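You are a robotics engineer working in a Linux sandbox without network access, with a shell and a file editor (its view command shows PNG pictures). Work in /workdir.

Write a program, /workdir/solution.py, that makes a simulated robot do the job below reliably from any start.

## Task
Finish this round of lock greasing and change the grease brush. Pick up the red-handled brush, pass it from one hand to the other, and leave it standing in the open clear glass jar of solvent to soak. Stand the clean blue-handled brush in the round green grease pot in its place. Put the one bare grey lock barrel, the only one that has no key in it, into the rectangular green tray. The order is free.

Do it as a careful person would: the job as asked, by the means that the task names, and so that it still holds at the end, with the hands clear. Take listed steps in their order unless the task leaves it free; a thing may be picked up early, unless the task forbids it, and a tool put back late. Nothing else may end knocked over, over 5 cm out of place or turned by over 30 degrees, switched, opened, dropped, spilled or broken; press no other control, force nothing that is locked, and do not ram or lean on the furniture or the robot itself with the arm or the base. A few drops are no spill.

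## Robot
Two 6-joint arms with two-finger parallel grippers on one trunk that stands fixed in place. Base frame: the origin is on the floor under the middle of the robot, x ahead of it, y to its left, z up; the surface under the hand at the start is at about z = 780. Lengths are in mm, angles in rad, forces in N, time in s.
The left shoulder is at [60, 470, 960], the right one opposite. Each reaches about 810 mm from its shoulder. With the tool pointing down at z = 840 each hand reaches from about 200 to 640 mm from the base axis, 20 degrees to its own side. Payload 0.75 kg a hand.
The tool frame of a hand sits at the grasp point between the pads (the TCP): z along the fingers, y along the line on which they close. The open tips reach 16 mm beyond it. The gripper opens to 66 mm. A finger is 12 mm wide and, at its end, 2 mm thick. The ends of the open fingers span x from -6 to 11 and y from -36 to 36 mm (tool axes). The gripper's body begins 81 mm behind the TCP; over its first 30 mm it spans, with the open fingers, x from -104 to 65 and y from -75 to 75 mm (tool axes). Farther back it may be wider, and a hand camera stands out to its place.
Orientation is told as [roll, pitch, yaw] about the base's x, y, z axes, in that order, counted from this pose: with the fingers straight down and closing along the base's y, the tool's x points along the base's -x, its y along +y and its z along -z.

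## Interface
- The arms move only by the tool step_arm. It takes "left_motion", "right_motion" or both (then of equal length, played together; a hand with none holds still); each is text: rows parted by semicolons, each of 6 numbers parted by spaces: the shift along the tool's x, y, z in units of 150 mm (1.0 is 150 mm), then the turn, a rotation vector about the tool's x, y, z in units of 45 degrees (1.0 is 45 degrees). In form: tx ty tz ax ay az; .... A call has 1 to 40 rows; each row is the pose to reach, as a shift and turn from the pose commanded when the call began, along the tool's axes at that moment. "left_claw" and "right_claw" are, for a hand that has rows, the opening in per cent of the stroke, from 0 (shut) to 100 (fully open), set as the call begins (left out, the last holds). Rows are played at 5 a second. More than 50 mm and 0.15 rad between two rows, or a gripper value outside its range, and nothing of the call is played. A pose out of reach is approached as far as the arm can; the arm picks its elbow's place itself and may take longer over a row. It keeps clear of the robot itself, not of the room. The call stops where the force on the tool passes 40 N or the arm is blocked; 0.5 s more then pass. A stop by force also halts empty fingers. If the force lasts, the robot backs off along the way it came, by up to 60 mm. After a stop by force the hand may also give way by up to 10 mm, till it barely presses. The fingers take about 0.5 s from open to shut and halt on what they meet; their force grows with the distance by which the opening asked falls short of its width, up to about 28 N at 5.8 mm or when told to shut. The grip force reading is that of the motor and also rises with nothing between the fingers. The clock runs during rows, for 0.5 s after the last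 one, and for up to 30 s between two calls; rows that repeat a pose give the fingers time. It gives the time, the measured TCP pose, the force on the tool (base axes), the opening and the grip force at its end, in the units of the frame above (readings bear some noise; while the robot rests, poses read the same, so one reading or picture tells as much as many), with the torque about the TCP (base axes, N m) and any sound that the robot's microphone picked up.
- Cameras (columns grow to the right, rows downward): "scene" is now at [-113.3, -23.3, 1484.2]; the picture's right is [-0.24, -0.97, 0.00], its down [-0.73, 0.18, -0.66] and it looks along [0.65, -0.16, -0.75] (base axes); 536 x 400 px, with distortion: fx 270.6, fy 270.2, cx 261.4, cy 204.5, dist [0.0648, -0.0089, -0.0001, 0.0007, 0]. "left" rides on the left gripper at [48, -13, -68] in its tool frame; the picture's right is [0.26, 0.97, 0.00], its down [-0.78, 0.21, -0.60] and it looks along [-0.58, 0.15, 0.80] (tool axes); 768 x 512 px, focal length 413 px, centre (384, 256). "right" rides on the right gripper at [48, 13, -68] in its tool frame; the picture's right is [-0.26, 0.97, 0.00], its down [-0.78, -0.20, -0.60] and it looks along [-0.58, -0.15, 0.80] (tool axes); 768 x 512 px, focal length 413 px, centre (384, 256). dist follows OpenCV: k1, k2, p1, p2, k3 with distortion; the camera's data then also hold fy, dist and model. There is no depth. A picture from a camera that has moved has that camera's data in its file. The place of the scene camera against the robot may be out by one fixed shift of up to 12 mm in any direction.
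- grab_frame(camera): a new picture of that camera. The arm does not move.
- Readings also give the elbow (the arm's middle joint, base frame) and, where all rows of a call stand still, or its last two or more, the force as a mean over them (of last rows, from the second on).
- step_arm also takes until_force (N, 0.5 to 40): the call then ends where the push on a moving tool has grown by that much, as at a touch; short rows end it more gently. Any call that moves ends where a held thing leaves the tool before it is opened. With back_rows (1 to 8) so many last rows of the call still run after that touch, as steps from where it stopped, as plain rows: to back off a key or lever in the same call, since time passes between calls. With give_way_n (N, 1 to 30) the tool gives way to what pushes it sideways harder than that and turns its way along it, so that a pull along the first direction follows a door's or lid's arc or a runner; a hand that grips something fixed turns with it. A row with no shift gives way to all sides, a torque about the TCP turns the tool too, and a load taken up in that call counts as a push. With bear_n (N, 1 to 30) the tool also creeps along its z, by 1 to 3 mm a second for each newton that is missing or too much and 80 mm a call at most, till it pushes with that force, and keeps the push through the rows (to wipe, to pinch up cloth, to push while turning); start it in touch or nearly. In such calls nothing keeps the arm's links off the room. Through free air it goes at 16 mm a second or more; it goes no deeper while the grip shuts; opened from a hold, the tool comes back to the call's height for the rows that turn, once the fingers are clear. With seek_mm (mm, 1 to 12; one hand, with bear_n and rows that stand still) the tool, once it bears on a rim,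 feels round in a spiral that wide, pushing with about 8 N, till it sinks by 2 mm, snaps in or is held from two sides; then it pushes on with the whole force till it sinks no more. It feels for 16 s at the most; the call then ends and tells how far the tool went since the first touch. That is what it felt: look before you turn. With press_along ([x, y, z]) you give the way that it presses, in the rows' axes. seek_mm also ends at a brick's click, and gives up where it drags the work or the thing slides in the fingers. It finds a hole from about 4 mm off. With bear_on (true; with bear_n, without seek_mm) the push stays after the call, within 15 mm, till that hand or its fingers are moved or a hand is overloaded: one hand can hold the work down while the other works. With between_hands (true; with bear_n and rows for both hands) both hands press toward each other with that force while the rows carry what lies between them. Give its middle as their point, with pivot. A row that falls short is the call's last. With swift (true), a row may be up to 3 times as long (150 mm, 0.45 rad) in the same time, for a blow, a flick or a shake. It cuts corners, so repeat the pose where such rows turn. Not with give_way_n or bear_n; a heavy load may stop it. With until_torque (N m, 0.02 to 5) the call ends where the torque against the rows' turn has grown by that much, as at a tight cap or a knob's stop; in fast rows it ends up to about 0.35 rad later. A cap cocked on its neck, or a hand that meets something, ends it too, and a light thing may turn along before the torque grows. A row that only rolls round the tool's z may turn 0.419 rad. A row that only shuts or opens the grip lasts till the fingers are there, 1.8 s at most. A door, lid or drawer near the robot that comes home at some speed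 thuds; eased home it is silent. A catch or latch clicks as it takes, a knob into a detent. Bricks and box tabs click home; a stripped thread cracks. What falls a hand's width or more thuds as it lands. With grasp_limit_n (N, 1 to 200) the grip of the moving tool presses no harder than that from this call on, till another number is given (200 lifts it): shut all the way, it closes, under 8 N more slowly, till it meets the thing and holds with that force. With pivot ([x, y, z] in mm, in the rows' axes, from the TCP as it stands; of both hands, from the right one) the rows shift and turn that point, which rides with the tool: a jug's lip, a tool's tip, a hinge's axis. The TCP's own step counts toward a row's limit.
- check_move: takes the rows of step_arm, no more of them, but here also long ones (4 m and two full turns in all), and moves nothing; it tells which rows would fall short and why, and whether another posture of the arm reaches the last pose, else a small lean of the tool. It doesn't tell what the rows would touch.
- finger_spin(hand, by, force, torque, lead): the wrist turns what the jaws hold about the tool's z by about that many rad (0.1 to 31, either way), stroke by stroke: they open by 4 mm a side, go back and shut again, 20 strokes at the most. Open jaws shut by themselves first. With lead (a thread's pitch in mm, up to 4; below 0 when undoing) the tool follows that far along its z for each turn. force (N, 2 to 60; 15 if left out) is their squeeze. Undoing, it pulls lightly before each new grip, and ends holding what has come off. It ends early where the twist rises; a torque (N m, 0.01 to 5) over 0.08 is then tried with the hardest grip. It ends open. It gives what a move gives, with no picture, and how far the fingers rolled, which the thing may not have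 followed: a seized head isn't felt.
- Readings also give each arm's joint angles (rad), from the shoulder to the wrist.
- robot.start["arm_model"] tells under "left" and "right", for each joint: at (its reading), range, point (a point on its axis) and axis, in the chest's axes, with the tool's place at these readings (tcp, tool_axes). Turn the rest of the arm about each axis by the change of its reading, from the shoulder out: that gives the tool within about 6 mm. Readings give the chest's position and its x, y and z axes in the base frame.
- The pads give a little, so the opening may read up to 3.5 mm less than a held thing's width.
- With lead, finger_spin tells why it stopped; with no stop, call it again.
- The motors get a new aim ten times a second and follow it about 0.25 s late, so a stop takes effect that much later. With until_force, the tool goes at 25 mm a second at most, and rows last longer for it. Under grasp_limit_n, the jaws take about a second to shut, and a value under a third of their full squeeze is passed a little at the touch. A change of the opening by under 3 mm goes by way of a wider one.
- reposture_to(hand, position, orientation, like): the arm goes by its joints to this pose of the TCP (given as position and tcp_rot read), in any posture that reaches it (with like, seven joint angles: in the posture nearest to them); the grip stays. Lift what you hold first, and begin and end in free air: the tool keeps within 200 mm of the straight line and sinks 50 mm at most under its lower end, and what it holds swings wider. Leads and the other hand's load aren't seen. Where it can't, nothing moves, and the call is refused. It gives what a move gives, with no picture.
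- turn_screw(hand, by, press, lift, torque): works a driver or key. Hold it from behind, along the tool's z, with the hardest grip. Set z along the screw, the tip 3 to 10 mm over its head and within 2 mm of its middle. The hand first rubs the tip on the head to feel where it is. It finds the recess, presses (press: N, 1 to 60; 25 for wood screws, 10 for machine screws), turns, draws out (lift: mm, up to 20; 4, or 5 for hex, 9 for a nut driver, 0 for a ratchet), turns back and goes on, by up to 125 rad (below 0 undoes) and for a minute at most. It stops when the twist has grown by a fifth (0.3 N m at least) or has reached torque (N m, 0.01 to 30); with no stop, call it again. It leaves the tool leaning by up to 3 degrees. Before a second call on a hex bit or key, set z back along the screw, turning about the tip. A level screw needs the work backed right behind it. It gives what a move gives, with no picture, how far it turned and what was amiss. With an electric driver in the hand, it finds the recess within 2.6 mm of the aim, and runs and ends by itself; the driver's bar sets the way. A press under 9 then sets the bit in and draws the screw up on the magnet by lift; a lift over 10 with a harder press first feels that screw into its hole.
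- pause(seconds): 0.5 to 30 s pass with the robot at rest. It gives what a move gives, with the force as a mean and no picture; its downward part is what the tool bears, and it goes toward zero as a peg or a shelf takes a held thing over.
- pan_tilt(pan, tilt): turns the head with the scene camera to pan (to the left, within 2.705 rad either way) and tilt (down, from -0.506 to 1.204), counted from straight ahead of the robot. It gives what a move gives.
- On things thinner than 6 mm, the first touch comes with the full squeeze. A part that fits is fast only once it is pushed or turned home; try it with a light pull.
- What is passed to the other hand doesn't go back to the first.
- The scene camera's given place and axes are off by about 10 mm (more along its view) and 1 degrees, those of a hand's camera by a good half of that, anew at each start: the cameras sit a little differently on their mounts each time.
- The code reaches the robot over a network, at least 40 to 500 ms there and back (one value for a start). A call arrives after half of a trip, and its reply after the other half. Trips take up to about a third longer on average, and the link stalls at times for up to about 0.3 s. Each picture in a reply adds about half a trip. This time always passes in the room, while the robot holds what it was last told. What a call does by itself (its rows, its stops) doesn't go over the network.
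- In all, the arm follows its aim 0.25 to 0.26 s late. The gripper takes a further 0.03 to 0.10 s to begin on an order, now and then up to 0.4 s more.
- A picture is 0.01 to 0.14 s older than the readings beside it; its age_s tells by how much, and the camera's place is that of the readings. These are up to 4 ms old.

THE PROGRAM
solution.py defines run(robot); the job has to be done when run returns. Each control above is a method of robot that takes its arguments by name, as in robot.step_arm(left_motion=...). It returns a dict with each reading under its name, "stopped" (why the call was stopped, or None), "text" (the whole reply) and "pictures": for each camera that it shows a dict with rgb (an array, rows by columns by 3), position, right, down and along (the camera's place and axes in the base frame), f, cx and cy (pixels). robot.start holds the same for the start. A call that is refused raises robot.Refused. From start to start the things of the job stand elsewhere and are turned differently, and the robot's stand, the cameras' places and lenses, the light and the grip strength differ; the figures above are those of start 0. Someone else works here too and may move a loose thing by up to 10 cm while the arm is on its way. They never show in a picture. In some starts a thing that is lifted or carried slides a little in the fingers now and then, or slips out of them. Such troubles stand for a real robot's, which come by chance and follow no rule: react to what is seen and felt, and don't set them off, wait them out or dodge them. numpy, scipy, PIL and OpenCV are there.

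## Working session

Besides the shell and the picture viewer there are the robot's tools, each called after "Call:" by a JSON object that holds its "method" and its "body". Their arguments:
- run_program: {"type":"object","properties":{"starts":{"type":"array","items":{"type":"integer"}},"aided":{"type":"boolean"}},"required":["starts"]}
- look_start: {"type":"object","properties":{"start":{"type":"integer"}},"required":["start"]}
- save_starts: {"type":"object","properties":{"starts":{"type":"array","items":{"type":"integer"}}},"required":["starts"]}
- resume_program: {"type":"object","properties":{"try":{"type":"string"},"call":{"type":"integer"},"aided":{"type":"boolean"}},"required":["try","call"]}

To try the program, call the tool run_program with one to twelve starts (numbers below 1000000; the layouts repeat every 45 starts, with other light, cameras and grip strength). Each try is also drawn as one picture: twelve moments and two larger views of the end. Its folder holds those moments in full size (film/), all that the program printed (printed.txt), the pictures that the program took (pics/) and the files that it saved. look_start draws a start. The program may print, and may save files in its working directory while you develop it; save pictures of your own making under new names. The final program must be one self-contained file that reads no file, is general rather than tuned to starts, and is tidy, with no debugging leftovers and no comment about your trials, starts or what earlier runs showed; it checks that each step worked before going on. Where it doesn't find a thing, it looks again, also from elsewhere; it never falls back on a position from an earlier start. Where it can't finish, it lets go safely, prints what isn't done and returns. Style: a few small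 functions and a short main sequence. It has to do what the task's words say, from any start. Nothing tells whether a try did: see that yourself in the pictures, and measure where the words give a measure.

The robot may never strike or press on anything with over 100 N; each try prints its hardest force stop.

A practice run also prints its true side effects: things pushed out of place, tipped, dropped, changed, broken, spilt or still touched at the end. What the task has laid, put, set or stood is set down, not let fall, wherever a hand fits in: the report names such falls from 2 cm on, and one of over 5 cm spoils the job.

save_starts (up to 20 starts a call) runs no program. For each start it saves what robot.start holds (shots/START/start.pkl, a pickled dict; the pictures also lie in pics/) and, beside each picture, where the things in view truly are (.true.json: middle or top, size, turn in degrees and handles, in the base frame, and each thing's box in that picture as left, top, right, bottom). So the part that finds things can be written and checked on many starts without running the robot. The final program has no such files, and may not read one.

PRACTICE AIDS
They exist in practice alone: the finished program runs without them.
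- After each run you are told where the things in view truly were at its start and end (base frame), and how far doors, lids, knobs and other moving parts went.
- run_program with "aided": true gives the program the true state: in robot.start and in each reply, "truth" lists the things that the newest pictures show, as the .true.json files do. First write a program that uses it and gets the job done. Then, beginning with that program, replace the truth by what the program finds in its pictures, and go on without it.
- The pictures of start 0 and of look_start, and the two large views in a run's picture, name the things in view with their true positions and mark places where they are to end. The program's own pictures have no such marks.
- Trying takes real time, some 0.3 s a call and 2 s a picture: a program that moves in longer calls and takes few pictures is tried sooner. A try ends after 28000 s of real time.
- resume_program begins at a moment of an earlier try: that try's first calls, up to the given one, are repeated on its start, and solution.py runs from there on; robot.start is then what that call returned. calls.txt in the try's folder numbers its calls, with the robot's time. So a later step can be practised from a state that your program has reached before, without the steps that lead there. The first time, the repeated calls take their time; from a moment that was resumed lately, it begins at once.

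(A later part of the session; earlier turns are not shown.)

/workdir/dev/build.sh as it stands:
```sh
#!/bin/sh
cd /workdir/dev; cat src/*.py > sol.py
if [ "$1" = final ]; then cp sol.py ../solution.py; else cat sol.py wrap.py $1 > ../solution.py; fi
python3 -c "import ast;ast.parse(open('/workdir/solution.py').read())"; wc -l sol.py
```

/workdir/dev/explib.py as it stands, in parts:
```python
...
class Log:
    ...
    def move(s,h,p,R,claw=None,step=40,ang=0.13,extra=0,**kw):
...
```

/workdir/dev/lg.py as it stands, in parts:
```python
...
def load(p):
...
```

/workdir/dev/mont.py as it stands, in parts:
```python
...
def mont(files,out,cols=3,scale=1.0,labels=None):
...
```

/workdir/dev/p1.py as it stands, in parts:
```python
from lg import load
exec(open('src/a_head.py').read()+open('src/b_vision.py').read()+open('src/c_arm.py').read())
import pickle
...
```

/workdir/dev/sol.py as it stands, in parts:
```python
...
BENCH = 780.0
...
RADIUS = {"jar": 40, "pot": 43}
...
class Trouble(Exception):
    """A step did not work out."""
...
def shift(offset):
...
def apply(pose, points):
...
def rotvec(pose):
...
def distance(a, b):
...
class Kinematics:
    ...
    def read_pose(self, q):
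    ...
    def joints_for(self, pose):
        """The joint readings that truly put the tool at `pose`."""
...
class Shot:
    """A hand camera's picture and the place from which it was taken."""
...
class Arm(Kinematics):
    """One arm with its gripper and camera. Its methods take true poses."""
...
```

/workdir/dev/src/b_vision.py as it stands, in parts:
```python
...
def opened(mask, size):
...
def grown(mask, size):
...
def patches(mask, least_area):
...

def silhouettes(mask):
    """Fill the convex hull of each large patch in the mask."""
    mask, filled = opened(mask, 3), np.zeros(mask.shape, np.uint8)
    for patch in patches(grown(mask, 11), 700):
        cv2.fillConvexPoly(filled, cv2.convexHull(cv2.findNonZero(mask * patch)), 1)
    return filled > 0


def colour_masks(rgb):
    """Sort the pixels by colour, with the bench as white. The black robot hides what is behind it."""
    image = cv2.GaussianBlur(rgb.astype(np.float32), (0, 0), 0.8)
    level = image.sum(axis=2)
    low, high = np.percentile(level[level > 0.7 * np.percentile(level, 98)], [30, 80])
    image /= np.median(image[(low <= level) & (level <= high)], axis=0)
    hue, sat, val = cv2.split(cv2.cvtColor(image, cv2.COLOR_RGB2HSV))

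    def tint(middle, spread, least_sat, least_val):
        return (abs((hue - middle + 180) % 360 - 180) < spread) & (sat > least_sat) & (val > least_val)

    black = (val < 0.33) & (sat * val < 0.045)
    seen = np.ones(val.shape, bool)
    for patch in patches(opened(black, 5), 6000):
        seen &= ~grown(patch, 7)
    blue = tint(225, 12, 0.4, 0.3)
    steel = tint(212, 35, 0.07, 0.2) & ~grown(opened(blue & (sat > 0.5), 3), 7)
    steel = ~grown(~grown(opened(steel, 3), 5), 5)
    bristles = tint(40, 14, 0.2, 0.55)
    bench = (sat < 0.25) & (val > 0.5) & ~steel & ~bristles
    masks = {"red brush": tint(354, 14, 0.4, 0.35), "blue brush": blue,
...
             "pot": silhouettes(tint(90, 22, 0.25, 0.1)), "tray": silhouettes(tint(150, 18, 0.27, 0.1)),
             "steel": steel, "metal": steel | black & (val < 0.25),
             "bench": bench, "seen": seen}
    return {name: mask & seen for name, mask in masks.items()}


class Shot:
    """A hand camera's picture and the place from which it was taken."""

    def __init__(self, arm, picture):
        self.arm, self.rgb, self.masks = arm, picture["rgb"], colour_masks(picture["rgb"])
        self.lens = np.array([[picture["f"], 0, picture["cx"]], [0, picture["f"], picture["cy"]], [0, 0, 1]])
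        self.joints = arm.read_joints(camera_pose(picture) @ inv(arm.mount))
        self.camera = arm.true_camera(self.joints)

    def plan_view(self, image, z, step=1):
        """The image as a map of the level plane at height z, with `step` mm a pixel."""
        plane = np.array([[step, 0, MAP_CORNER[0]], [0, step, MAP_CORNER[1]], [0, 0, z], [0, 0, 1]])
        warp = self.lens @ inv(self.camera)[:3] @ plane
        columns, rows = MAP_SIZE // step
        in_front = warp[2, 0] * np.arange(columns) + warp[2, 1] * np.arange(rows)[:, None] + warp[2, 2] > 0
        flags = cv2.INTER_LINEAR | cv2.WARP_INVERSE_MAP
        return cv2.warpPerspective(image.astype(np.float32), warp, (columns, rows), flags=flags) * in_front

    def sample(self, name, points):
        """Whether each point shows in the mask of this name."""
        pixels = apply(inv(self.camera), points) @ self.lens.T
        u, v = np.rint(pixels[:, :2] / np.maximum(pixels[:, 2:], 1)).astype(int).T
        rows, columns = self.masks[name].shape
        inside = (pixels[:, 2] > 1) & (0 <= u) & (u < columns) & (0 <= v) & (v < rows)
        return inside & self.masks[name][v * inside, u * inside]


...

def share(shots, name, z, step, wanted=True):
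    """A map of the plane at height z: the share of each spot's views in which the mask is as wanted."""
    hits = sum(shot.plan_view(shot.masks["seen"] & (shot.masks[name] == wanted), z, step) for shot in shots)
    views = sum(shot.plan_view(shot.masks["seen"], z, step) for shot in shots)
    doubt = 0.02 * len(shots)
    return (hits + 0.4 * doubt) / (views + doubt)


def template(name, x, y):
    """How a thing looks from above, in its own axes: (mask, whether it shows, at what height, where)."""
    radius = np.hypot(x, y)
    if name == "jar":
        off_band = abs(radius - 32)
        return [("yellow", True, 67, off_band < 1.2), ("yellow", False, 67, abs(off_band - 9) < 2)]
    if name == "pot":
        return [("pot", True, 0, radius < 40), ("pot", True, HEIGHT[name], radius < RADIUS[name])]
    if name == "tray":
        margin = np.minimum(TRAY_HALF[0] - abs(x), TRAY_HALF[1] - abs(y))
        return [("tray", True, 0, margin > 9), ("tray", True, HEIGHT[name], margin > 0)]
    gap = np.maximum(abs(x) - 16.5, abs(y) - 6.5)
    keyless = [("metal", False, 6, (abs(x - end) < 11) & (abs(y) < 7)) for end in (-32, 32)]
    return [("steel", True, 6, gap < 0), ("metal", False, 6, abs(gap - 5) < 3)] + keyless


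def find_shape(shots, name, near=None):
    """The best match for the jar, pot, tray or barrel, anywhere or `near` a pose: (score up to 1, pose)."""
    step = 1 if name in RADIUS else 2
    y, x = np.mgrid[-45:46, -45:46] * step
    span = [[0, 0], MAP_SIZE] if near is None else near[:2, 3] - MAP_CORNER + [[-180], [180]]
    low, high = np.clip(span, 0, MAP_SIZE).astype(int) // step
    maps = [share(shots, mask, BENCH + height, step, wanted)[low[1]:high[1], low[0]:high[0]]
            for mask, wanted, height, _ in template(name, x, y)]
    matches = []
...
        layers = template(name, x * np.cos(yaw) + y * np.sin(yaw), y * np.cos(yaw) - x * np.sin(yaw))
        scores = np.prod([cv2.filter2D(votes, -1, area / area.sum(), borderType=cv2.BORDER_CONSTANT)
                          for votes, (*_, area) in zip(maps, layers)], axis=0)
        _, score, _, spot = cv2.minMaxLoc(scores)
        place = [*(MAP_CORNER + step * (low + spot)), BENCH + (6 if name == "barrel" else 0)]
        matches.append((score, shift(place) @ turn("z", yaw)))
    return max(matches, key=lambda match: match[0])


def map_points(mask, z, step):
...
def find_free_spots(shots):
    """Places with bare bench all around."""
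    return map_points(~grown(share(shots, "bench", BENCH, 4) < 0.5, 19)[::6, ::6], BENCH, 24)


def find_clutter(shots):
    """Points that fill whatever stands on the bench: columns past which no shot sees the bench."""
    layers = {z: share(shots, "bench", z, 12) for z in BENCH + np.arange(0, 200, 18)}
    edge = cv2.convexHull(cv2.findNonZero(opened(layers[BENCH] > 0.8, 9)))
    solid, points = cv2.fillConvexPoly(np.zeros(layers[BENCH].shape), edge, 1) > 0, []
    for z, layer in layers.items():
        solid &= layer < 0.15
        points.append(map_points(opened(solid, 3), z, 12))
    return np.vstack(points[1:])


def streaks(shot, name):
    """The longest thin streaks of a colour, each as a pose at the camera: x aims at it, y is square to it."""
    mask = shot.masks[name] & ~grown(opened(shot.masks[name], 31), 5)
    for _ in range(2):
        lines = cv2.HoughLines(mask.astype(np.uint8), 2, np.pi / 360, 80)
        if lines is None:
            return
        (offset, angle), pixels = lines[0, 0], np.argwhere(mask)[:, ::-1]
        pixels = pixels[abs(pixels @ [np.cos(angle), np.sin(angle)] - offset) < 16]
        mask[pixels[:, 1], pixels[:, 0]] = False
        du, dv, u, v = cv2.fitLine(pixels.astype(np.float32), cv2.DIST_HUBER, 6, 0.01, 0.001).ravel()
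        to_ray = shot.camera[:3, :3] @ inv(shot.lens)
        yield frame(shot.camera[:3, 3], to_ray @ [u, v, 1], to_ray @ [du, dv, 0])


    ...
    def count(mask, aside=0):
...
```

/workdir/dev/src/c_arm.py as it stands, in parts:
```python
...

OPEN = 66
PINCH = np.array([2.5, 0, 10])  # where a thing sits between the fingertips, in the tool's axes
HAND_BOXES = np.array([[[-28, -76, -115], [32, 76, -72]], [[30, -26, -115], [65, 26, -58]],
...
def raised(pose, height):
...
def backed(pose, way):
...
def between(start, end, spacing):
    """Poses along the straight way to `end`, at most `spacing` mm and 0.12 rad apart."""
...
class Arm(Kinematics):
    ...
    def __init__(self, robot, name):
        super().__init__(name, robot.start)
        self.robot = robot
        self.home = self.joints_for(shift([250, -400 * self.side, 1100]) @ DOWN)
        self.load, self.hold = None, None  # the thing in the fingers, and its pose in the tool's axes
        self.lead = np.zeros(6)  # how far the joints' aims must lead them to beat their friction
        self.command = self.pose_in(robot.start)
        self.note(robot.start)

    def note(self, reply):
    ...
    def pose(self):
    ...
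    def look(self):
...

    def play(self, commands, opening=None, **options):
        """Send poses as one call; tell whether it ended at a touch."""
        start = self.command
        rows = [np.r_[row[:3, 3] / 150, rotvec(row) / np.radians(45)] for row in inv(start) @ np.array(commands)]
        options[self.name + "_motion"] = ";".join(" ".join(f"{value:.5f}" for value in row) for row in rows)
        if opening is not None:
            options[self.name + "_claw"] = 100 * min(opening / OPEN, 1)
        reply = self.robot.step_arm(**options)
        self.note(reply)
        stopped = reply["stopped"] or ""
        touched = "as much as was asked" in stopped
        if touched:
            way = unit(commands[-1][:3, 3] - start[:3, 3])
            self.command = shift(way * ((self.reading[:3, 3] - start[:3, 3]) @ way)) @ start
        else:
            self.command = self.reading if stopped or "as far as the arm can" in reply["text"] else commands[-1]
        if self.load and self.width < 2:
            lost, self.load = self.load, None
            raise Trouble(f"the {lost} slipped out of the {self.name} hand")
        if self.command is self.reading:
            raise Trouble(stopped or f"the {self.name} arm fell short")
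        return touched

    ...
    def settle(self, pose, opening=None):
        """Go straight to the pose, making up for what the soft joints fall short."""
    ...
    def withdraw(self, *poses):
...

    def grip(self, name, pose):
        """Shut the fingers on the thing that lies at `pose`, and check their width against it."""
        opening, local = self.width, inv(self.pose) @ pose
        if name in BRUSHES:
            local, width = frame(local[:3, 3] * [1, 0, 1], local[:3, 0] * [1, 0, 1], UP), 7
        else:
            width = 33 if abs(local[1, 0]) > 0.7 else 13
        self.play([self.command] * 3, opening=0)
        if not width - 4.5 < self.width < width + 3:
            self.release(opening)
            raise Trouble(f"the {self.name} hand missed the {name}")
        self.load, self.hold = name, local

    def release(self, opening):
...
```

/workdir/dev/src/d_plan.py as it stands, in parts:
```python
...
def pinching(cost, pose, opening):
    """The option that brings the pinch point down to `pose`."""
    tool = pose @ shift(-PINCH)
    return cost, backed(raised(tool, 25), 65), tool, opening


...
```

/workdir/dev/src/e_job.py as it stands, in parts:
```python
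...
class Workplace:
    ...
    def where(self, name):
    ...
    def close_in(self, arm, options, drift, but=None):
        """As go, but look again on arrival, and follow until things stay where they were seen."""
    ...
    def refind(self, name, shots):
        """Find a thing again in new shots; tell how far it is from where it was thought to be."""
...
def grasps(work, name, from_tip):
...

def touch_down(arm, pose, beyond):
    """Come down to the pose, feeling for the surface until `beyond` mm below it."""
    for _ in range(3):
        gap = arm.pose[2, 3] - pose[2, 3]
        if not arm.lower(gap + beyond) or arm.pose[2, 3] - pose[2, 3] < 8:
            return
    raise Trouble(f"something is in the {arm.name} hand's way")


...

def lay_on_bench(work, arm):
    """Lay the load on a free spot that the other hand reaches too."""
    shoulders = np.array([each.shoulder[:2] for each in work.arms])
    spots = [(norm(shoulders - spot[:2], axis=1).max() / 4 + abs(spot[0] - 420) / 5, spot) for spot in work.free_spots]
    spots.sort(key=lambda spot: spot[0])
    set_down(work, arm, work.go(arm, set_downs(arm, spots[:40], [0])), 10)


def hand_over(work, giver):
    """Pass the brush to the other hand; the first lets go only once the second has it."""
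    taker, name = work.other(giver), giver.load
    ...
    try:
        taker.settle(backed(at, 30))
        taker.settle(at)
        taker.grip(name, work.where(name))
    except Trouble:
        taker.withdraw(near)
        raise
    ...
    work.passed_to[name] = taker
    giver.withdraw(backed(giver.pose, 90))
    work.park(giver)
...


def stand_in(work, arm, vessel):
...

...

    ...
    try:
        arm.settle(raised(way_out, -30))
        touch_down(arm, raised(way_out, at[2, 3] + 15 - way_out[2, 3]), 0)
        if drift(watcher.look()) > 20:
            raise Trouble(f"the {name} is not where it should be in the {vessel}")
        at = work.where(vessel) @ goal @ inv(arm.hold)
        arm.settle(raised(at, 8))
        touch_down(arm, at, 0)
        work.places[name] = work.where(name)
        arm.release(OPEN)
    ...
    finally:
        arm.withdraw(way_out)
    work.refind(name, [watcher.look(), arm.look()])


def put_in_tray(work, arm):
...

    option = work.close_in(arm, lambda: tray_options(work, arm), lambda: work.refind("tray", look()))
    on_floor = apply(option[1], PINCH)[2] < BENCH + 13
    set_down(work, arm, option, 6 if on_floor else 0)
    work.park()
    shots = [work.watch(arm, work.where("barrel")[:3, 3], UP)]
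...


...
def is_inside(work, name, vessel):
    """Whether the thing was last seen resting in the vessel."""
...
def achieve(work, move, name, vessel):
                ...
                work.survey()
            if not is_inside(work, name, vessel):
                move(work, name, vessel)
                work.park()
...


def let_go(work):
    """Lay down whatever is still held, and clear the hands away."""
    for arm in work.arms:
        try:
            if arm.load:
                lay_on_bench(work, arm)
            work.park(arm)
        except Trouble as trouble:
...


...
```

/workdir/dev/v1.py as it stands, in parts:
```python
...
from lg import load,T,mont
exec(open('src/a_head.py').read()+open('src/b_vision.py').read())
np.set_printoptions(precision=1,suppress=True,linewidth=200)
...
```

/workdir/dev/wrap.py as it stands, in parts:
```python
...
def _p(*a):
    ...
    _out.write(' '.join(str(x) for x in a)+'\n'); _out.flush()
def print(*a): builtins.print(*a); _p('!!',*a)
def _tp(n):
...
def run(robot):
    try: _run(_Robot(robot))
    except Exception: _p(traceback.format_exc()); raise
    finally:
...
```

```bash
cd /workdir; cat runs/012_start0/out.txt | sed -z 's/\n      jl/ jl/g' | cut -c1-330 | sed 's/ w 6[0-9.]* *//; s/low[0-9.]* //'
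```

```text
1 l t5.1 n22 o66 [ 251.2  400.1 1099.4] lag [ 1.2  0.1 -0.6] 0.8 F [10. -6.  9.]
2 r t9.1 n16 o66 [ 252.9 -399.5 1099.8] lag [ 2.9  0.5 -0.2] 0.5 F [10.  6.  5.]
3 r t14.7 n24 o66 [ 433.2 -133.3 1064.4] lag [ 0.5 -1.1  3.5] 0.4 F [-18. -18. -12.]
4 r t17.8 n11 o66 [417.3 -24.3 965.1] lag [-0.3 -1.3  6.4] 0.4 F [ 1. -2.  4.]jl [  1.   32.1 -41.8  -0.   16.1   1. ]
5 r t22.2 n18  [417.7 -22.7 903.9] lag [  0.1   0.3 -19.8] 2.2 F [23. 27.  2.]jl [ -0.4 -61.5  51.9   0.5 -29.7  -2. ]
6 r t24.2 n6  [416.2 -24.4 898.7] lag [ -1.4  -1.4 -19.1] 2.2 F [18. 22.  1.]jl [ -0.6 -41.2  14.9   0.5 -13.   -2.2]
7 r t26.2 n6  [417.2 -23.  895.8] lag [ -0.4  -0.  -16.1] 1.8 F [20. 23.  2.]jl [ -0.8 -44.3  31.2   0.7 -18.2  -2.5]
8 r t28.2 n6  [416.8 -23.3 889.8] lag [ -0.8  -0.3 -16.2] 2.0 F [21. 27.  0.]jl [ -0.4 -45.2  32.4  -1.  -21.3  -2.2]
9 r t30.2 n6  [416.1 -24.3 880.1] lag [ -1.5  -1.3 -20. ] 2.2 F [15. 19. -1.]jl [ -0.8 -44.8  18.8   0.5 -13.2  -2.4]
10 r t32.8 n9 o66 [417.5 -23.  951.1] lag [-0.1 -0.  -7.6] 0.7 F [-2. -3. -2.]jl [ -0.2  15.1 -56.8   0.1  30.3  -2.1]
11 r t34.8 n6  [417.3 -23.2 902.8] lag [ -0.3  -0.2 -20.9] 2.3 F [23. 28.  2.]jl [ -0.6 -55.8  37.1   1.2 -21.4  -2.1]
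12 r t36.1 n2  [417.2 -23.5 897.6] lag [ -0.4  -0.5 -20.2] 2.3 F [21. 28.  1.]jl [ -0.4 -54.   35.9   1.2 -22.   -1.9]
13 r t37.4 n2  [416.9 -23.4 891.5] lag [ -0.7  -0.4 -20.4] 2.3 F [24. 29.  1.]jl [ -0.9 -53.7  34.7   1.1 -21.   -2.5]
14 r t38.6 n2  [417.2 -23.4 886.8] lag [ -0.4  -0.4 -19.2] 2.3 F [24. 29.  1.]jl [ -0.5 -56.1  43.3   1.2 -27.2  -2.1]
15 r t39.9 n2  [417.1 -23.4 880.8] lag [ -0.5  -0.4 -19.3] 2.2 F [22. 27.  1.]jl [ -0.5 -52.7  36.5   0.7 -21.6  -2.1]
16 r t42.5 n9 o66 [418.2 -22.2 940.7] lag [  0.6   0.8 -18. ] 1.4 F [ 1.  2. -7.]jl [ -0.1 -18.2 -26.5   0.1  20.4  -1.9]
17 r t43.9 n3  [417.8 -22.9 903.4] lag [  0.2   0.1 -20.3] 2.3 F [23. 29.  2.]jl [  0.2 -61.4  50.1  -0.2 -28.5  -1.4]
18 r t44.9 n1  [417.2 -23.5 897.3] lag [ -0.4  -0.5 -20.5] 2.3 F [24. 29.  2.]jl [  0.1 -53.5  34.1  -0.2 -20.4  -1.5]
19 r t45.9 n1  [416.6 -24.6 890.4] lag [ -1.   -1.6 -21.5] 2.3 F [23. 29.  1.]jl [  0.5 -43.8  12.   -0.2  -8.   -1.2]
20 r t46.9 n1  [416.9 -23.8 888.4] lag [ -0.7  -0.8 -17.6] 2.0 F [21. 26.  2.]jl [ -0.4 -44.   25.4   1.  -16.4  -2.1]
21 r t47.9 n1  [416.2 -24.9 878.8] lag [ -1.4  -1.9 -21.3] 2.4 F [23. 29.  0.]jl [  0.1 -46.2  17.1   0.2 -13.   -1.5]
22 r t49.1 n2  [419.7 -23.9 886.6] lag [ -1.8  -0.9 -13.5] 1.5 F [-9. -7. -6.]jl [ -1.7 -25.9   4.7   0.7  -5.2  -3.5]
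23 r t50.5 n2  [425.7 -22.3 902.2] lag [0.3 0.7 2.1] 0.3 F [-17. -19.  -2.]jl [-0.5 -2.2 11.3  0.3 -6.3 -4.5]
24 r t51.7 n2  [429.1 -21.3 902.6] lag [-0.2  1.7  2.5] 0.3 F [-20. -24.  -6.]jl [ -2.2  -7.7  23.3   0.3 -12.8  -6.2]
25 r t53.1 n2  [426.5 -24.4 889.8] lag [  1.1  -1.4 -10.3] 1.3 F [14. 16.  1.]jl [  3.  -31.9  27.3  -0.1 -17.4  -0.8]
26 r t54.3 n2  [422.1 -25.3 879.1] lag [  0.6  -2.3 -21. ] 2.4 F [24. 29. -1.]jl [  3.1 -54.7  35.1   0.6 -22.3   0.6]
27 r t55.5 n2  [418.3 -24.7 879.5] lag [  0.7  -1.7 -20.6] 2.3 F [24. 28.  0.]jl [  2.9 -54.   34.5  -0.1 -20.4   1.2]
28 r t56.7 n2  [418.6 -20.2 889.6] lag [  1.   -1.1 -10.5] 1.0 F [-10. -12.  -6.]jl [  2.5 -25.2  13.4   0.1  -6.    0.6]
29 r t57.9 n2  [419.9 -15.4 902.7] lag [ 2.3 -0.2  2.6] 0.3 F [-18. -25.  -5.]jl [ 3.1 -2.5 13.7  0.7 -5.5  1.1]
30 r t59.1 n2  [419.6 -11.8 903.6] lag [ 2.  -0.5  3.5] 0.4 F [-17. -23.  -3.]jl [ 3.   0.  11.8  0.7 -6.2 -0.9]
31 r t60.3 n2  [415.3 -17.1 880.5] lag [ -2.3  -1.9 -19.6] 2.2 F [23. 29.  0.]jl [ -1.4 -37.3   6.5   0.9  -7.8  -4. ]
32 r t61.5 n2  [414.9 -20.1 879.8] lag [ -2.7  -1.  -20.3] 2.3 F [23. 29.  1.]jl [ -3.1 -44.2  17.1   1.5 -13.7  -5.7]
33 r t62.8 n2  [415.1 -24.  880.3] lag [ -2.5  -1.  -19.8] 2.3 F [22. 30.  0.]jl [ -2.5 -41.9  13.8   0.4 -11.2  -5.1]
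34 r t68.4 n24 o66 [ 566.1 -229.4 1005.2] lag [  0.4   3.1 -16.1] 1.9 F [12. 13. -6.]
35 r t70.4 n6 o66 [ 561.6 -226.3 1025. ] lag [  1.6   1.7 -15. ] 1.3 F [11. 12. -7.]jl [ -0.4 -28.4   1.5  -2.    1.2  -6.7]
36 r t74.8 n18  [ 559.7 -227.9 1007.8] lag [-0.3  0.1  2.8] 0.6 F [-3. -5.  6.]jl [ -1.2   7.7   2.7 -11.1   5.8   3.9]
37 r t76.8 n6  [ 560.1 -227.2 1003.7] lag [0.1 0.8 4.6] 0.7 F [-2. -2.  5.]jl [ -1.2  10.    5.2 -10.3   8.2   5.6]
38 r t78.8 n6  [ 560.6 -227.   999.9] lag [0.6 1.  6.7] 0.8 F [ 1. -0.  6.]jl [ -0.5  13.3   7.2 -10.1  10.9   7.5]
39 r t80.8 n6  [ 560.9 -226.2  992. ] lag [0.9 1.8 4.7] 0.7 F [-2. -1.  5.]jl [-0.9  8.8  8.1 -8.  11.5  5.8]
40 r t82.8 n6  [ 561.1 -226.7  988.1] lag [1.1 1.3 6.7] 0.8 F [2. 1. 6.]jl [ -0.5  11.7   9.5 -10.1  10.    7.7]
41 r t84.4 n4 o66 [ 561.5 -227.2 1021.7] lag [  1.5   0.8 -18.3] 2.0 F [ -0.   1. -10.]jl [  0.5 -32.4  -1.8  -2.9   0.3   0.5]
42 r t86.4 n6  [ 560.9 -228.1 1011.5] lag [ 0.9 -0.1  6.5] 0.8 F [1. 1. 6.]jl [ 1.9 13.1  5.5 -6.8 10.7  4.4]
43 r t87.7 n2  [ 560.9 -227.9 1005. ] lag [0.9 0.1 5.9] 0.9 F [1. 0. 5.]jl [ 1.6 12.1  5.4 -6.8 10.5  1.5]
44 r t88.8 n2  [ 560.8 -227.9  999. ] lag [0.8 0.1 5.8] 0.7 F [ 0. -2.  6.]jl [ 1.7 12.9  4.  -5.8 11.3  4.5]
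45 r t90.1 n2  [ 561.2 -227.8  993.2] lag [1.2 0.2 5.9] 0.8 F [2. 1. 5.]jl [ 1.9 11.8  5.9 -6.2 10.9  3.3]
46 r t91.3 n2  [ 561.3 -227.7  987. ] lag [1.3 0.3 5.6] 0.7 F [-1. -2.  6.]jl [ 1.3 11.1  7.6 -9.8 11.   6.9]
47 r t92.9 n4 o66 [ 561.6 -227.8 1022.2] lag [  1.6   0.2 -17.8] 2.0 F [ 0.  1. -9.]jl [  2.  -30.1  -3.7  -1.2   2.3   0.1]
48 r t94.3 n3  [ 562.1 -227.2 1010.8] lag [2.1 0.8 5.8] 0.8 F [1. 1. 7.]jl [ 2.9  8.9 10.4 -5.1 13.2  4.2]
49 r t95.3 n1  [ 562.3 -226.9 1004.1] lag [2.3 1.1 5. ] 0.8 F [-2. -1.  5.]jl [ 2.4  6.9 12.1 -7.2 13.4  5.2]
50 r t96.3 n1  [ 562.2 -227.3  999.1] lag [2.2 0.7 5.9] 0.8 F [2. 2. 7.]jl [ 3.2  9.5  9.7 -4.1 13.4  3.6]
51 r t97.3 n1  [ 562.3 -227.2  991.7] lag [2.3 0.8 4.4] 0.8 F [ 1. -1.  6.]jl [ 2.1  5.1 12.4 -8.3 10.2  4.2]
52 r t98.3 n1  [ 562.4 -227.1  986.9] lag [2.4 0.9 5.5] 0.8 F [3. 1. 6.]jl [ 2.3  7.3 12.3 -6.8 10.9  5. ]
53 r t99.5 n2  [ 563.4 -228.3  984. ] lag [-0.5 -0.3  2.6] 0.5 F [-7. -6.  5.]jl [-0.6  7.9 -1.1 -5.8  3.8 -0.5]
54 r t100.7 n2  [ 566.5 -228.   983.9] lag [-1.3  0.   2.5] 0.5 F [-11.  -9.   5.]jl [-2.9  7.4 -1.5 -8.6 -0.  -0.2]
55 r t101.9 n2  [ 570.2 -228.3  983.7] lag [-1.5 -0.3  2.3] 0.5 F [-12.  -8.   4.]jl [-2.4  8.5 -3.9 -7.3  1.  -1.6]
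56 r t103.1 n2  [ 569.8 -227.1  983.1] lag [2.  0.9 1.7] 0.5 F [4. 2. 3.]jl [ 1.3 -0.1 10.9 -6.7  7.6  3.4]
57 r t104.3 n2  [ 566.  -226.8  979.2] lag [ 2.1  1.2 -2.2] 0.4 F [6. 3. 1.]jl [ 1.6 -7.2  9.9 -3.7  8.   2.5]
58 r t105.5 n2  [ 563.7 -227.2  976.9] lag [ 3.7  0.8 -4.5] 0.5 F [ 7.  4. -0.]jl [  4.9 -13.7  13.5  -0.8  10.1   2.7]
59 r t106.7 n2  [ 562.  -225.6  976.5] lag [ 2.  -1.5 -4.9] 0.7 F [-2. -3. -1.]jl [ 6.5 -6.   0.   1.1 12.  -0.9]
60 r t108.0 n2  [ 560.9 -222.8  977.5] lag [ 0.9 -2.6 -3.9] 0.7 F [-6. -8.  1.]jl [ 6.3 -0.2 -6.2 -0.1 11.4 -2. ]
61 r t109.2 n2  [ 561.2 -219.   981. ] lag [ 1.2 -2.7 -0.4] 0.4 F [-7. -8.  2.]jl [ 7.4  5.5 -6.6  4.4 11.3 -4.8]
62 r t110.4 n2  [ 561.2 -218.7  981.3] lag [ 1.2  1.5 -0.1] 0.5 F [2. 1. 2.]jl [ 0.2 -0.8  6.7 -4.1  9.3  0.2]
63 r t111.6 n2  [ 561.  -222.1  978.4] lag [ 1.  2. -3.] 0.5 F [5. 6. 1.]jl [-1.3 -7.   7.8 -5.9  7.5  1.9]
64 r t112.8 n2  [ 561.4 -225.3  976.8] lag [ 1.4  2.7 -4.6] 0.5 F [ 6.  7. -2.]jl [ -2.5 -13.4  12.4  -7.5   4.4   5.1]
every row is in reach
66 r t118.7 n24 o66 [459.8 -98.8 900.8] lag [ 1.9 -1.6  3.4] 0.6 F [-12. -16.  -0.]
67 r t121.1 n8 o66 [400.7 -28.8 833.3] lag [0.7 1.2 3.3] 0.2 F [-15. -20.   0.]
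68 r t124.3 n12  [402.2 -26.8 814.6] lag [  2.2   3.2 -15.4] 0.4 F [1. 2. 6.]{'bear_n': 2}   jl [ -1.1 -32.5   9.4   2.2  28.5  -3.8]
69 r t127.5 n12  [402.5 -26.8 799.5] lag [  2.5   3.2 -30.5] 0.5 F [-2. -5.  9.]{'bear_n': 2}   jl [ -0.8 -52.2  -4.9   2.6  65.3  -1.7]
70 r t128.7 n2  [402.5 -26.8 799.5] lag [  2.5   3.2 -30.5] 0.6 F [-2. -3. 11.]jl [ -0.4 -50.8  -7.6   1.3  68.3  -0.8]
71 r t129.7 n1  [397.7 -33.3 805.7] lag [ -2.3  -3.3 -64.3] 2.2 F [-0. -1. -9.]jl [  0.1 -90.8 -47.2   0.6  99.4  -3.7]
72 r t133.8 n16  [401.3 -28.2 801.7] lag [  1.3   1.8 -38.3] 0.2 F [5. 5. 4.]jl [ -0.6 -61.4 -14.1   1.3  73.9  -3. ]
73 l t135.0 n2 o66 [ 248.6  401.2 1099.8] lag [-1.4  1.2 -0.2] 0.8 F [-0. -1. -0.]
74 r t140.6 n24 o66 [ 280.1 -377.8 1055.9] lag [  3.5   1.6 -43. ] 0.3 F [11.  6.  3.]
75 r t142.0 n3 o66 [ 253.9 -398.8 1058.2] lag [  3.9   1.2 -41.8] 0.4 F [11.  5.  4.]
```

```bash
cd /workdir/dev; cat > rl.py <<'E'
"""replay helpers for logs written by wrap.py"""
import sys,pickle,time
from mont import mont
import glob
exec(''.join(open(f).read() for f in sorted(glob.glob('/workdir/dev/src/*.py'))))
np.set_printoptions(precision=1,suppress=True,linewidth=200)
def dec(p):
    p=dict(p)
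    if p['rgb'].ndim<3: p['rgb']=cv2.imdecode(p['rgb'],1)[...,::-1].copy()
    return p
class Run:
    def __init__(s,name):
        s.L=pickle.load(open(glob.glob(f'/workdir/runs/{name}/log.pkl')[-1],'rb'))
        s.start=dict(s.L[0]); s.start['pictures']={c:dec(p) for c,p in s.L[0]['pictures'].items()}
        s.arms={h:Arm(s,h) for h in ('left','right')}
        s.at(len(s.L)-1)
        s.pics=[i for i,d in enumerate(s.L) if d['call']=='grab_frame']
    def at(s,i):
        for h,a in s.arms.items():
            _,a.load,a.hold,a.joints=s.L[i]['arms'][h]; a.error=s.L[-1]['arms'][h][0]
        return s.L[i]['places']
    def shot(s,i):
        (c,p),=s.L[i]['pictures'].items(); return Shot(s.arms[c],dec(p))
def paint(sh):
    im=np.zeros_like(sh.rgb)
    for k,col in (('seen',(90,90,90)),('bench',(255,255,255)),('metal',(120,0,160)),('steel',(0,200,255)),('pot',(100,160,0)),('tray',(0,160,100)),('steel',(0,200,255)),('bristles',(200,130,60)),('yellow',(255,255,0)),('red brush',(255,0,0)),('blue brush',(0,0,255))): im[sh.masks[k]]=col
    return im
if __name__=='__main__':
    ims=[];lab=[];masks='m' in sys.argv[1];scale=float(sys.argv[2]);cols=int(sys.argv[1].strip('m'))
    for a in sys.argv[3:]:
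        if '_' in a: R=Run(a);nm=a;continue
        sh=R.shot(int(a));ims.append(sh.rgb[...,::-1]);lab.append(f'{nm} {a} {sh.arm.name}')
        if masks: ims.append(paint(sh)[...,::-1]);lab.append('')
    mont(ims,'/workdir/pics/m1.png',cols,scale,lab)
E
grep -n -B2 -A1 "find.* 1 [01]" ../runs/011_start0/out.txt | grep PIC | tr '\n' ' '; python3 rl.py 4m 0.6 011_start0 35 80 273 392
```

```text
46-35 PIC right 104-80 PIC right 162-125 PIC right 220-170 PIC right 278-215 PIC right 335-259 PIC right 354-273 PIC left 414-321 PIC left 486-377 PIC right 506-392 PIC left 567-440 PIC left 626-486 PIC left 686-533 PIC left 746-580 PIC left 806-627 PIC left 866-674 PIC left 940-731 PIC right 1064-829 PIC right 1149-895 PIC right 
```

View /workdir/pics/m1.png

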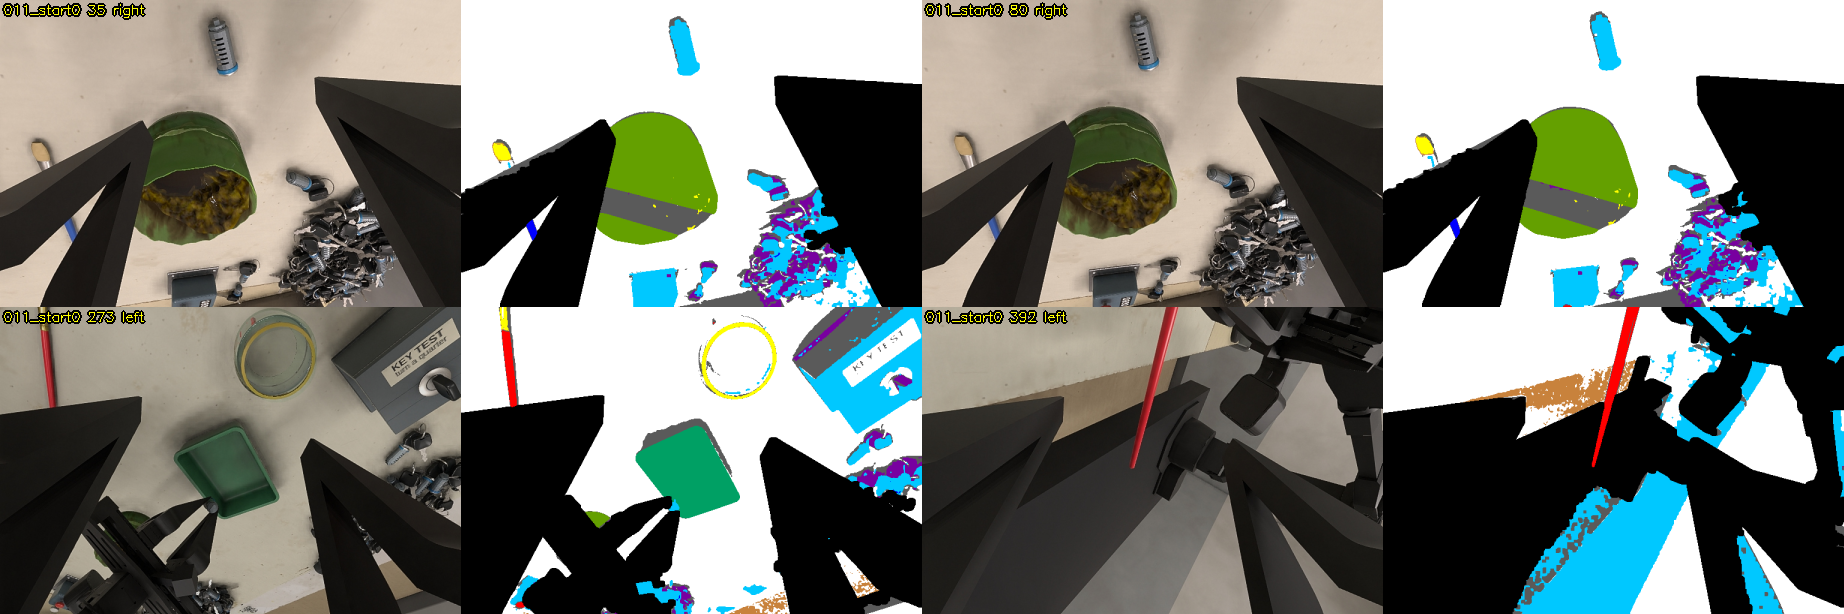

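```bash
cd /workdir/dev; cat > ed.py <<'E'
def sub(f,a,b,n=1):
    s=open('src/'+f).read(); assert s.count(a)>=1,('missing',a); assert n!=1 or s.count(a)==1,('many',a)
    open('src/'+f,'w').write(s.replace(a,b))
def cut(f,a,b,new):
    s=open('src/'+f).read(); i=s.index(a); j=s.index(b,i+1) if b else len(s)
    open('src/'+f,'w').write(s[:i]+new+s[j:])
E
python3 - <<'E'
from ed import *
V,A,P,J='b_vision.py','c_arm.py','d_plan.py','e_job.py'
cut(V,'def silhouettes','def colour_masks','''def silhouettes(mask, content=False):
    """Fill the convex hull of each large patch in the mask; patches joined by `content` are one."""
    mask, filled = opened(mask, 3), np.zeros(mask.shape, np.uint8)
    for patch in patches(grown(mask | content, 11), 700):
        if np.sum(mask * patch) > 250:
            cv2.fillConvexPoly(filled, cv2.convexHull(cv2.findNonZero(mask * patch)), 1)
    return filled > 0


''')
cut(V,'    black = (val','class Shot','''    red, blue, bristles = tint(354, 14, 0.4, 0.35), tint(225, 12, 0.4, 0.3), tint(40, 14, 0.2, 0.55)
    black = (val < 0.33) & (sat * val < 0.045)
    seen = np.ones(val.shape, bool)
    for patch in patches(opened(black, 5), 6000):
        seen &= ~grown(patch, 7) | red | blue
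    steel = tint(212, 35, 0.07, 0.2) & ~grown(opened(blue & (sat > 0.5), 3), 7)
    steel = ~grown(~grown(opened(steel, 3), 5), 5)
    grease = tint(45, 25, 0.35, 0.05) & (val < 0.55)
    masks = {"red brush": red, "blue brush": blue, "bristles": bristles, "yellow": tint(52, 14, 0.27, 0.55),
             "pot": silhouettes(tint(90, 22, 0.25, 0.1), grease), "tray": silhouettes(tint(150, 18, 0.27, 0.1)),
             "steel": steel, "metal": steel | black & (val < 0.25),
             "bench": (sat < 0.25) & (val > 0.5) & ~steel & ~bristles, "seen": seen}
    return {name: mask & seen for name, mask in masks.items()}


''')
cut(V,'def share(','def template','''def share(shots, name, z, step):
    """Maps of the plane at height z: the share of each spot's views that show the mask, and how sure that is."""
    hits, views = (sum(shot.plan_view(shot.masks[key], z, step) for shot in shots) for key in (name, "seen"))
    return hits / (views + 1e-6), views / (views + 0.02 * len(shots))


def agreement(votes, sure, area):
    """At each spot, the mean vote over the area around it, as far as that is seen; low if it is not."""
    agreed, seen = (cv2.filter2D(image, -1, area / area.sum(), borderType=cv2.BORDER_CONSTANT)
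                    for image in (votes * sure, sure))
    return (agreed + 0.4 * np.maximum(0.6 - seen, 0)) / np.maximum(0.1 + 0.9 * seen, 0.64)


''')
cut(V,'    maps = [share','        _, score, _, spot','''    maps = [np.array(share(shots, mask, BENCH + height, step))[:, low[1]:high[1], low[0]:high[0]]
            for mask, _, height, _ in template(name, x, y)]
    matches = []
    for yaw in [0] if name in RADIUS else np.radians(np.arange(0, 180, 5)):
        layers = template(name, x * np.cos(yaw) + y * np.sin(yaw), y * np.cos(yaw) - x * np.sin(yaw))
        scores = np.prod([agreement(votes if shows else 1 - votes, sure, area)
                          for (votes, sure), (_, shows, _, area) in zip(maps, layers)], axis=0)
''')
sub(V,'share(shots, "bench", BENCH, 4) <','share(shots, "bench", BENCH, 4)[0] <')
cut(V,'    layers = {z: share','def streaks','''    bench = opened(share(shots, "bench", BENCH, 12)[0] > 0.8, 9)
    solid, points = cv2.fillConvexPoly(bench, cv2.convexHull(cv2.findNonZero(bench)), 1) > 0, []
    for z in BENCH + np.arange(0, 200, 18):
        clear, sure = share(shots, "bench", z, 12)
        solid &= (clear < 0.1) & (sure > 0.7)
        points.append(map_points(opened(solid, 3), z, 12))
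    return np.vstack(points[1:])


''')
cut(A,'    def play','    def grip','''    def play(self, commands, opening=None):
        """Send the poses as one call, and check that the arm got through them with its load."""
        rows = [np.r_[row[:3, 3] / 150, rotvec(row) / np.radians(45)] for row in inv(self.command) @ commands]
        order = {self.name + "_motion": ";".join(" ".join(f"{value:.6f}" for value in row) for row in rows)}
        if opening is not None:
            order[self.name + "_claw"] = 100 * min(opening / OPEN, 1)
        reply = self.robot.step_arm(**order)
        self.note(reply)
        stopped = reply["stopped"] or "as far as the arm can" in reply["text"]
        self.command = self.reading if stopped else commands[-1]
        if self.load and self.width < EMPTY:
            lost, self.load = self.load, None
            raise Trouble(f"the {lost} slipped out of the {self.name} hand")
        if stopped:
            raise Trouble(f"the {self.name} arm was stopped")

    def follow(self, path):
        stops = [self.command] + [self.read_pose(q) for q in path + path[-1:]]
        commands = [pose for start, end in zip(stops, stops[1:]) for pose in between(start, end, 45)]
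        for first in range(0, len(commands), 24):
            self.play(commands[first:first + 24], None if self.load else OPEN)

    def glide(self, pose, opening=None):
        self.play(between(self.command, self.read_pose(self.joints_for(pose)), 20), opening)

    def creep(self, pose):
        """Go on slowly to the pose, aiming past it by as much as the soft joints now trail their aim."""
        aim = self.read_pose(self.joints_for(pose)) @ inv(self.reading) @ self.command
        self.play(between(self.command, aim, max(5, distance(self.command, aim) / 12)))

    def press_down(self, pose, depths):
        """Sink by these depths below the pose until something holds the hand up; then ease off."""
        for depth in depths:
            self.creep(raised(pose, -depth))
            shortfall = self.pose[2, 3] - pose[2, 3] + depth
            if shortfall > 2.5 and depth > depths[0]:
                self.play([raised(self.command, shortfall)])
                break
        if self.pose[2, 3] - pose[2, 3] > 14:
            raise Trouble(f"something is in the {self.name} hand's way")

''')
sub(A,'''        self.lead = np.zeros(6)  # how far the joints' aims must lead them to beat their friction
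''','')
sub(A,'OPEN = 66\n','OPEN, EMPTY = 66, 0.7\n')
sub(A,'if not width - 4.5 < self.width','if not max(width - 6, EMPTY) < self.width')
sub(A,'UP), 7\n','UP), 6.5\n')
sub(P,'backed(raised(tool, 25), 65), tool','raised(tool, 30) @ shift([25, 0, -65]), tool')
cut(J,'def touch_down','def lay_on_bench','''def descend(arm, pose, depths, opening=None):
    arm.glide(raised(pose, 40), opening)
    arm.glide(raised(pose, 18))
    arm.press_down(pose, depths)


def ascend(arm, pose, way_out):
    arm.glide(raised(pose, 55))
    arm.glide(way_out)


def pick_up(work, arm, name, from_tip=None):
    near, at, opening = work.close_in(arm, lambda: grasps(work, name, from_tip),
                                      lambda: work.refind(name, [arm.look()]), but=name)
    try:
        descend(arm, at, (-5, 3, 9), opening)
        arm.grip(name, work.where(name))
    finally:
        ascend(arm, at, near)


def set_down(work, arm, option):
    near, at, opening = option
    try:
        descend(arm, at, (-6, 3, 8) if apply(at, PINCH)[2] < BENCH + 13 else (-6, 0))
        work.places[arm.load] = work.where(arm.load)
        arm.release(opening)
    finally:
        ascend(arm, at, near)


''')
sub(J,'[0])), 10)','[0])))')
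sub(J,'''        taker.settle(backed(at, 30))
        taker.settle(at)
''','''        taker.glide(backed(at, 40))
        taker.creep(backed(at, 15))
        taker.creep(at)
''')
sub(J,'taker.withdraw','taker.glide');sub(J,'giver.withdraw','giver.glide');sub(J,'arm.withdraw(way_out)','arm.glide(way_out)')
sub(J,'''        arm.settle(raised(way_out, -30))
        touch_down(arm, raised(way_out, at[2, 3] + 15 - way_out[2, 3]), 0)
''','''        arm.glide(raised(way_out, -35))
        arm.creep(raised(way_out, at[2, 3] + 25 - way_out[2, 3]))
''')
sub(J,'''        arm.settle(raised(at, 8))
        touch_down(arm, at, 0)
''','''        arm.press_down(at, (-8, 0))
''')
sub(J,'''    on_floor = apply(option[1], PINCH)[2] < BENCH + 13
    set_down(work, arm, option, 6 if on_floor else 0)
''','''    set_down(work, arm, option)
''')
sub(J,'''            if not is_inside(work, name, vessel):
                move(''','''            for arm in work.arms:
                if arm.load not in (None, name):
                    lay_on_bench(work, arm)
            if not is_inside(work, name, vessel):
                move(''')
s=open('wrap.py').read()
s=s.replace("def print(*a): builtins.print(*a); _p('!!',*a)","""_N=[]
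class _Stop(Exception): pass
def print(*a):
    builtins.print(*a); _p('!!',*a); _N.append(1)
    if len(_N)>=_MAXT: raise _Stop
_MAXT=2""").replace("    except Exception: _p(","    except _Stop: pass\n    except Exception: _p(")
open('wrap.py','w').write(s)
E
./build.sh; timeout 500 python3 -u v1.py 010_start1 008_start36 008_start5 008_start8
```

```text
969 sol.py
010_start1 14 1986 2.2
   red brush 0.91 [ 1.8 -0.7 -0.3  0.5] 0.6  | 0.94:3 0.95:2 0.45:49 0.93:2 0.39:81 0.47:49 0.50:50 
   blue brush 0.86 [ 1.9 -1.6  0.2 -0.1] 0.5  | 0.80:2 0.90:3 0.33:51 0.92:3 0.37:49 0.38:52 0.84:2 
   jar 0.89 [ 3. -2.  0.] 0.4  | 0.81:3 0.92:3 0.62:4 0.96:3 0.97:4 
   pot 0.94 [ 4. -2.  0.] 0.3  | 0.96:5 0.94:4 0.59:5 0.98:3 0.99:3 0.74:2 0.91:6 
   tray 0.96 [ 4. -2.  3.] 1.1  | 0.66:11 0.30:40 0.96:4 0.72:11 0.94:8 0.48:20 0.96:2 0.84:7 0.98:4 
   barrel 0.85 [ 4. -2.  3.] 2.2  | 0.70:367 0.95:4 0.73:3 0.64:456 0.87:3 0.90:2 0.55:363 0.84:4 0.32:83 0.50:508 0.77:7 0.57:355 
008_start36 22 3524 3.7
   red brush 0.93 [-7.  -0.9  0.  -0.7] 2.2  | 0.66:5 0.94:5 0.75:6 0.71:6 0.72:7 0.91:5 0.54:47 0.88:6 0.39:46 0.77:5 
   blue brush 0.88 [-5.4 -1.3  0.2 -0.4] 1.4  | 0.31:49 0.80:5 0.39:6 0.71:45 0.36:47 0.92:6 0.85:6 0.91:6 0.89:5 0.47:45 
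   jar 0.83 [-3. -1.  0.] 0.6  | 0.32:3 0.82:4 0.33:4 0.54:3 0.83:4 0.85:2 
   pot 0.94 [-4. -3.  0.] 0.7  | 0.97:4 0.91:5 0.31:10 0.99:4 0.95:4 0.98:6 
   tray 0.91 [-4. -2.  0.] 1.2  | 0.92:2 0.86:4 0.63:4 0.95:6 0.89:4 0.37:12 0.87:4 
   barrel 0.79 [-4. -4.  3.] 2.7  | 0.76:94 0.92:6 0.33:291 0.60:3 0.45:357 0.91:4 0.88:6 0.76:4 0.60:354 0.90:4 0.57:612 0.64:333 
008_start5 22 4136 3.3
   red brush 0.93 [4.9 4.  0.  0. ] 2.2  | 0.80:6 0.94:6 0.70:6 0.79:6 0.77:6 0.71:6 0.59:6 0.91:7 0.78:6 0.94:6 
   blue brush 0.87 [2.5 4.9 0.  0.4] 1.8  | 0.63:61 0.50:6 0.62:55 0.46:6 0.89:5 0.55:28 0.80:9 
   jar 0.84 [3. 6. 0.] 0.6  | 0.53:5 0.52:5 0.77:6 0.95:6 0.31:348 
   pot 0.89 [5. 7. 0.] 0.6  | 0.45:12 0.95:9 0.96:10 0.42:7 0.98:9 0.98:9 0.53:10 0.93:8 
   tray 0.92 [5. 9. 0.] 1.3  | 0.93:11 0.97:10 0.86:14 0.93:9 
   barrel 0.83 [6. 6. 3.] 2.6  | 0.70:360 0.66:361 0.38:230 0.34:430 0.53:357 0.82:11 0.73:138 0.87:11 0.67:369 0.31:335 0.64:163 0.92:8 
008_start8 22 4282 3.2
   red brush 0.91 [ 5.  -2.4  0.6 -0.3] 1.3  | 0.95:6 0.93:6 0.92:6 0.95:6 0.59:6 0.33:6 0.38:7 0.68:6 0.46:52 
   blue brush 0.82 [ 4.  -3.  -0.8 -0.4] 0.7  | 0.91:5 0.72:5 0.89:4 0.91:5 0.33:51 
   jar 0.78 [ 7. -3.  0.] 0.4  | 0.63:7 0.46:8 0.67:8 0.94:8 0.54:8 0.72:8 
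   pot 0.9 [ 6. -3.  0.] 0.4  | 0.97:7 0.88:8 0.96:7 1.00:7 0.50:8 0.94:8 0.58:7 0.78:9 
   tray 0.92 [ 7. -4. -2.] 1.1  | 0.93:11 0.44:21 0.91:11 0.66:13 0.92:6 0.93:11 0.62:3 0.92:13 
   barrel 0.79 [ 6. -4.  3.] 2.2  | 0.63:372 0.94:10 0.32:307 0.54:8 0.35:14 0.92:6 0.93:6 0.67:6 0.68:357 0.89:6 0.49:359 0.59:366 
```

Call:
{"method": "run_program", "body": {"starts": [0,1], "aided": true}}

```text
start 0: the program crashed; ended at 0 s after 0 calls; force stops 0; side effects: none; picture: runs/013_start0/film.png
truly, at the start (base frame, mm): grease brush middle [341.0, -83.0, 784.0], turned 117.0 degrees; wash jar middle [495.0, 148.0, 821.0], turned 1.0 degrees; clean brush middle [432.0, -348.0, 784.0], turned 88.0 degrees; grease pot middle [550.0, -228.0, 814.0], turned 119.0 degrees; lock barrel middle [566.0, -136.0, 786.0], turned 112.0 degrees; parts tray middle [579.0, -3.0, 797.0], turned 161.0 degrees; sample key middle [610.0, 240.0, 855.0], turned 90.0 degrees; test lock middle [610.0, 246.0, 832.0], turned to 0.0 degrees (shut 0.0, open 90.0)
truly, at the end (base frame, mm): grease brush middle [341.0, -83.0, 784.0], turned 117.0 degrees; wash jar middle [495.0, 148.0, 821.0], turned 1.0 degrees; clean brush middle [432.0, -348.0, 784.0], turned 88.0 degrees; grease pot middle [550.0, -228.0, 814.0], turned 119.0 degrees; lock barrel middle [566.0, -136.0, 786.0], turned 112.0 degrees; parts tray middle [579.0, -3.0, 797.0], turned 161.0 degrees; sample key middle [610.0, 240.0, 855.0], turned 90.0 degrees; test lock middle [610.0, 246.0, 832.0], turned to 0.0 degrees (shut 0.0, open 90.0)
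truly, parts that move: test lock turns from 0 (shut) to 90 (open) degrees: 0 at the start, 0 to 0 on the way, 0 at the end
Traceback (most recent call last):
  File "solution.py", line 1033, in run
    try: _run(_Robot(robot))
         ~~~~^^^^^^^^^^^^^^^
  File "solution.py", line 966, in run
    achieve(work, move, name, vessel)
    ~~~~~~~^^^^^^^^^^^^^^^^^^^^^^^^^^
  File "solution.py", line 936, in achieve
    work.survey()
    ~~~~~~~~~~~^^
  File "solution.py", line 736, in survey
    self.park()
    ~~~~~~~~~^^
  File "solution.py", line 730, in park
    self.travel(arm, arm.home)
    ~~~~~~~~~~~^^^^^^^^^^^^^^^
  File "solution.py", line 708, in travel
    arm.follow(best_path, None if arm.load else OPEN)
    ~~~~~~~~~~^^^^^^^^^^^^^^^^^^^^^^^^^^^^^^^^^^^^^^^
TypeError: Arm.follow() takes 2 positional arguments but 3 were given

start 1: the program crashed; ended at 0 s after 0 calls; force stops 0; side effects: none; picture: runs/013_start1/film.png
truly, at the start (base frame, mm): grease brush middle [350.0, -156.0, 784.0], turned 75.0 degrees; wash jar middle [578.0, 232.0, 821.0], turned -61.0 degrees; clean brush middle [453.0, -244.0, 784.0], turned 90.0 degrees; grease pot middle [562.0, -192.0, 814.0], turned 14.0 degrees; lock barrel middle [566.0, -36.0, 786.0], turned 112.0 degrees; parts tray middle [632.0, 96.0, 797.0], turned 177.0 degrees
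truly, at the end (base frame, mm): grease brush middle [350.0, -156.0, 784.0], turned 75.0 degrees; wash jar middle [578.0, 232.0, 821.0], turned -61.0 degrees; clean brush middle [453.0, -244.0, 784.0], turned 90.0 degrees; grease pot middle [562.0, -192.0, 814.0], turned 14.0 degrees; lock barrel middle [566.0, -36.0, 786.0], turned 112.0 degrees; parts tray middle [632.0, 96.0, 797.0], turned 177.0 degrees
Traceback (most recent call last):
  File "solution.py", line 1033, in run
    try: _run(_Robot(robot))
         ~~~~^^^^^^^^^^^^^^^
  File "solution.py", line 966, in run
    achieve(work, move, name, vessel)
    ~~~~~~~^^^^^^^^^^^^^^^^^^^^^^^^^^
  File "solution.py", line 936, in achieve
    work.survey()
    ~~~~~~~~~~~^^
  File "solution.py", line 736, in survey
    self.park()
    ~~~~~~~~~^^
  File "solution.py", line 730, in park
    self.travel(arm, arm.home)
    ~~~~~~~~~~~^^^^^^^^^^^^^^^
  File "solution.py", line 708, in travel
    arm.follow(best_path, None if arm.load else OPEN)
    ~~~~~~~~~~^^^^^^^^^^^^^^^^^^^^^^^^^^^^^^^^^^^^^^^
TypeError: Arm.follow() takes 2 positional arguments but 3 were given
```

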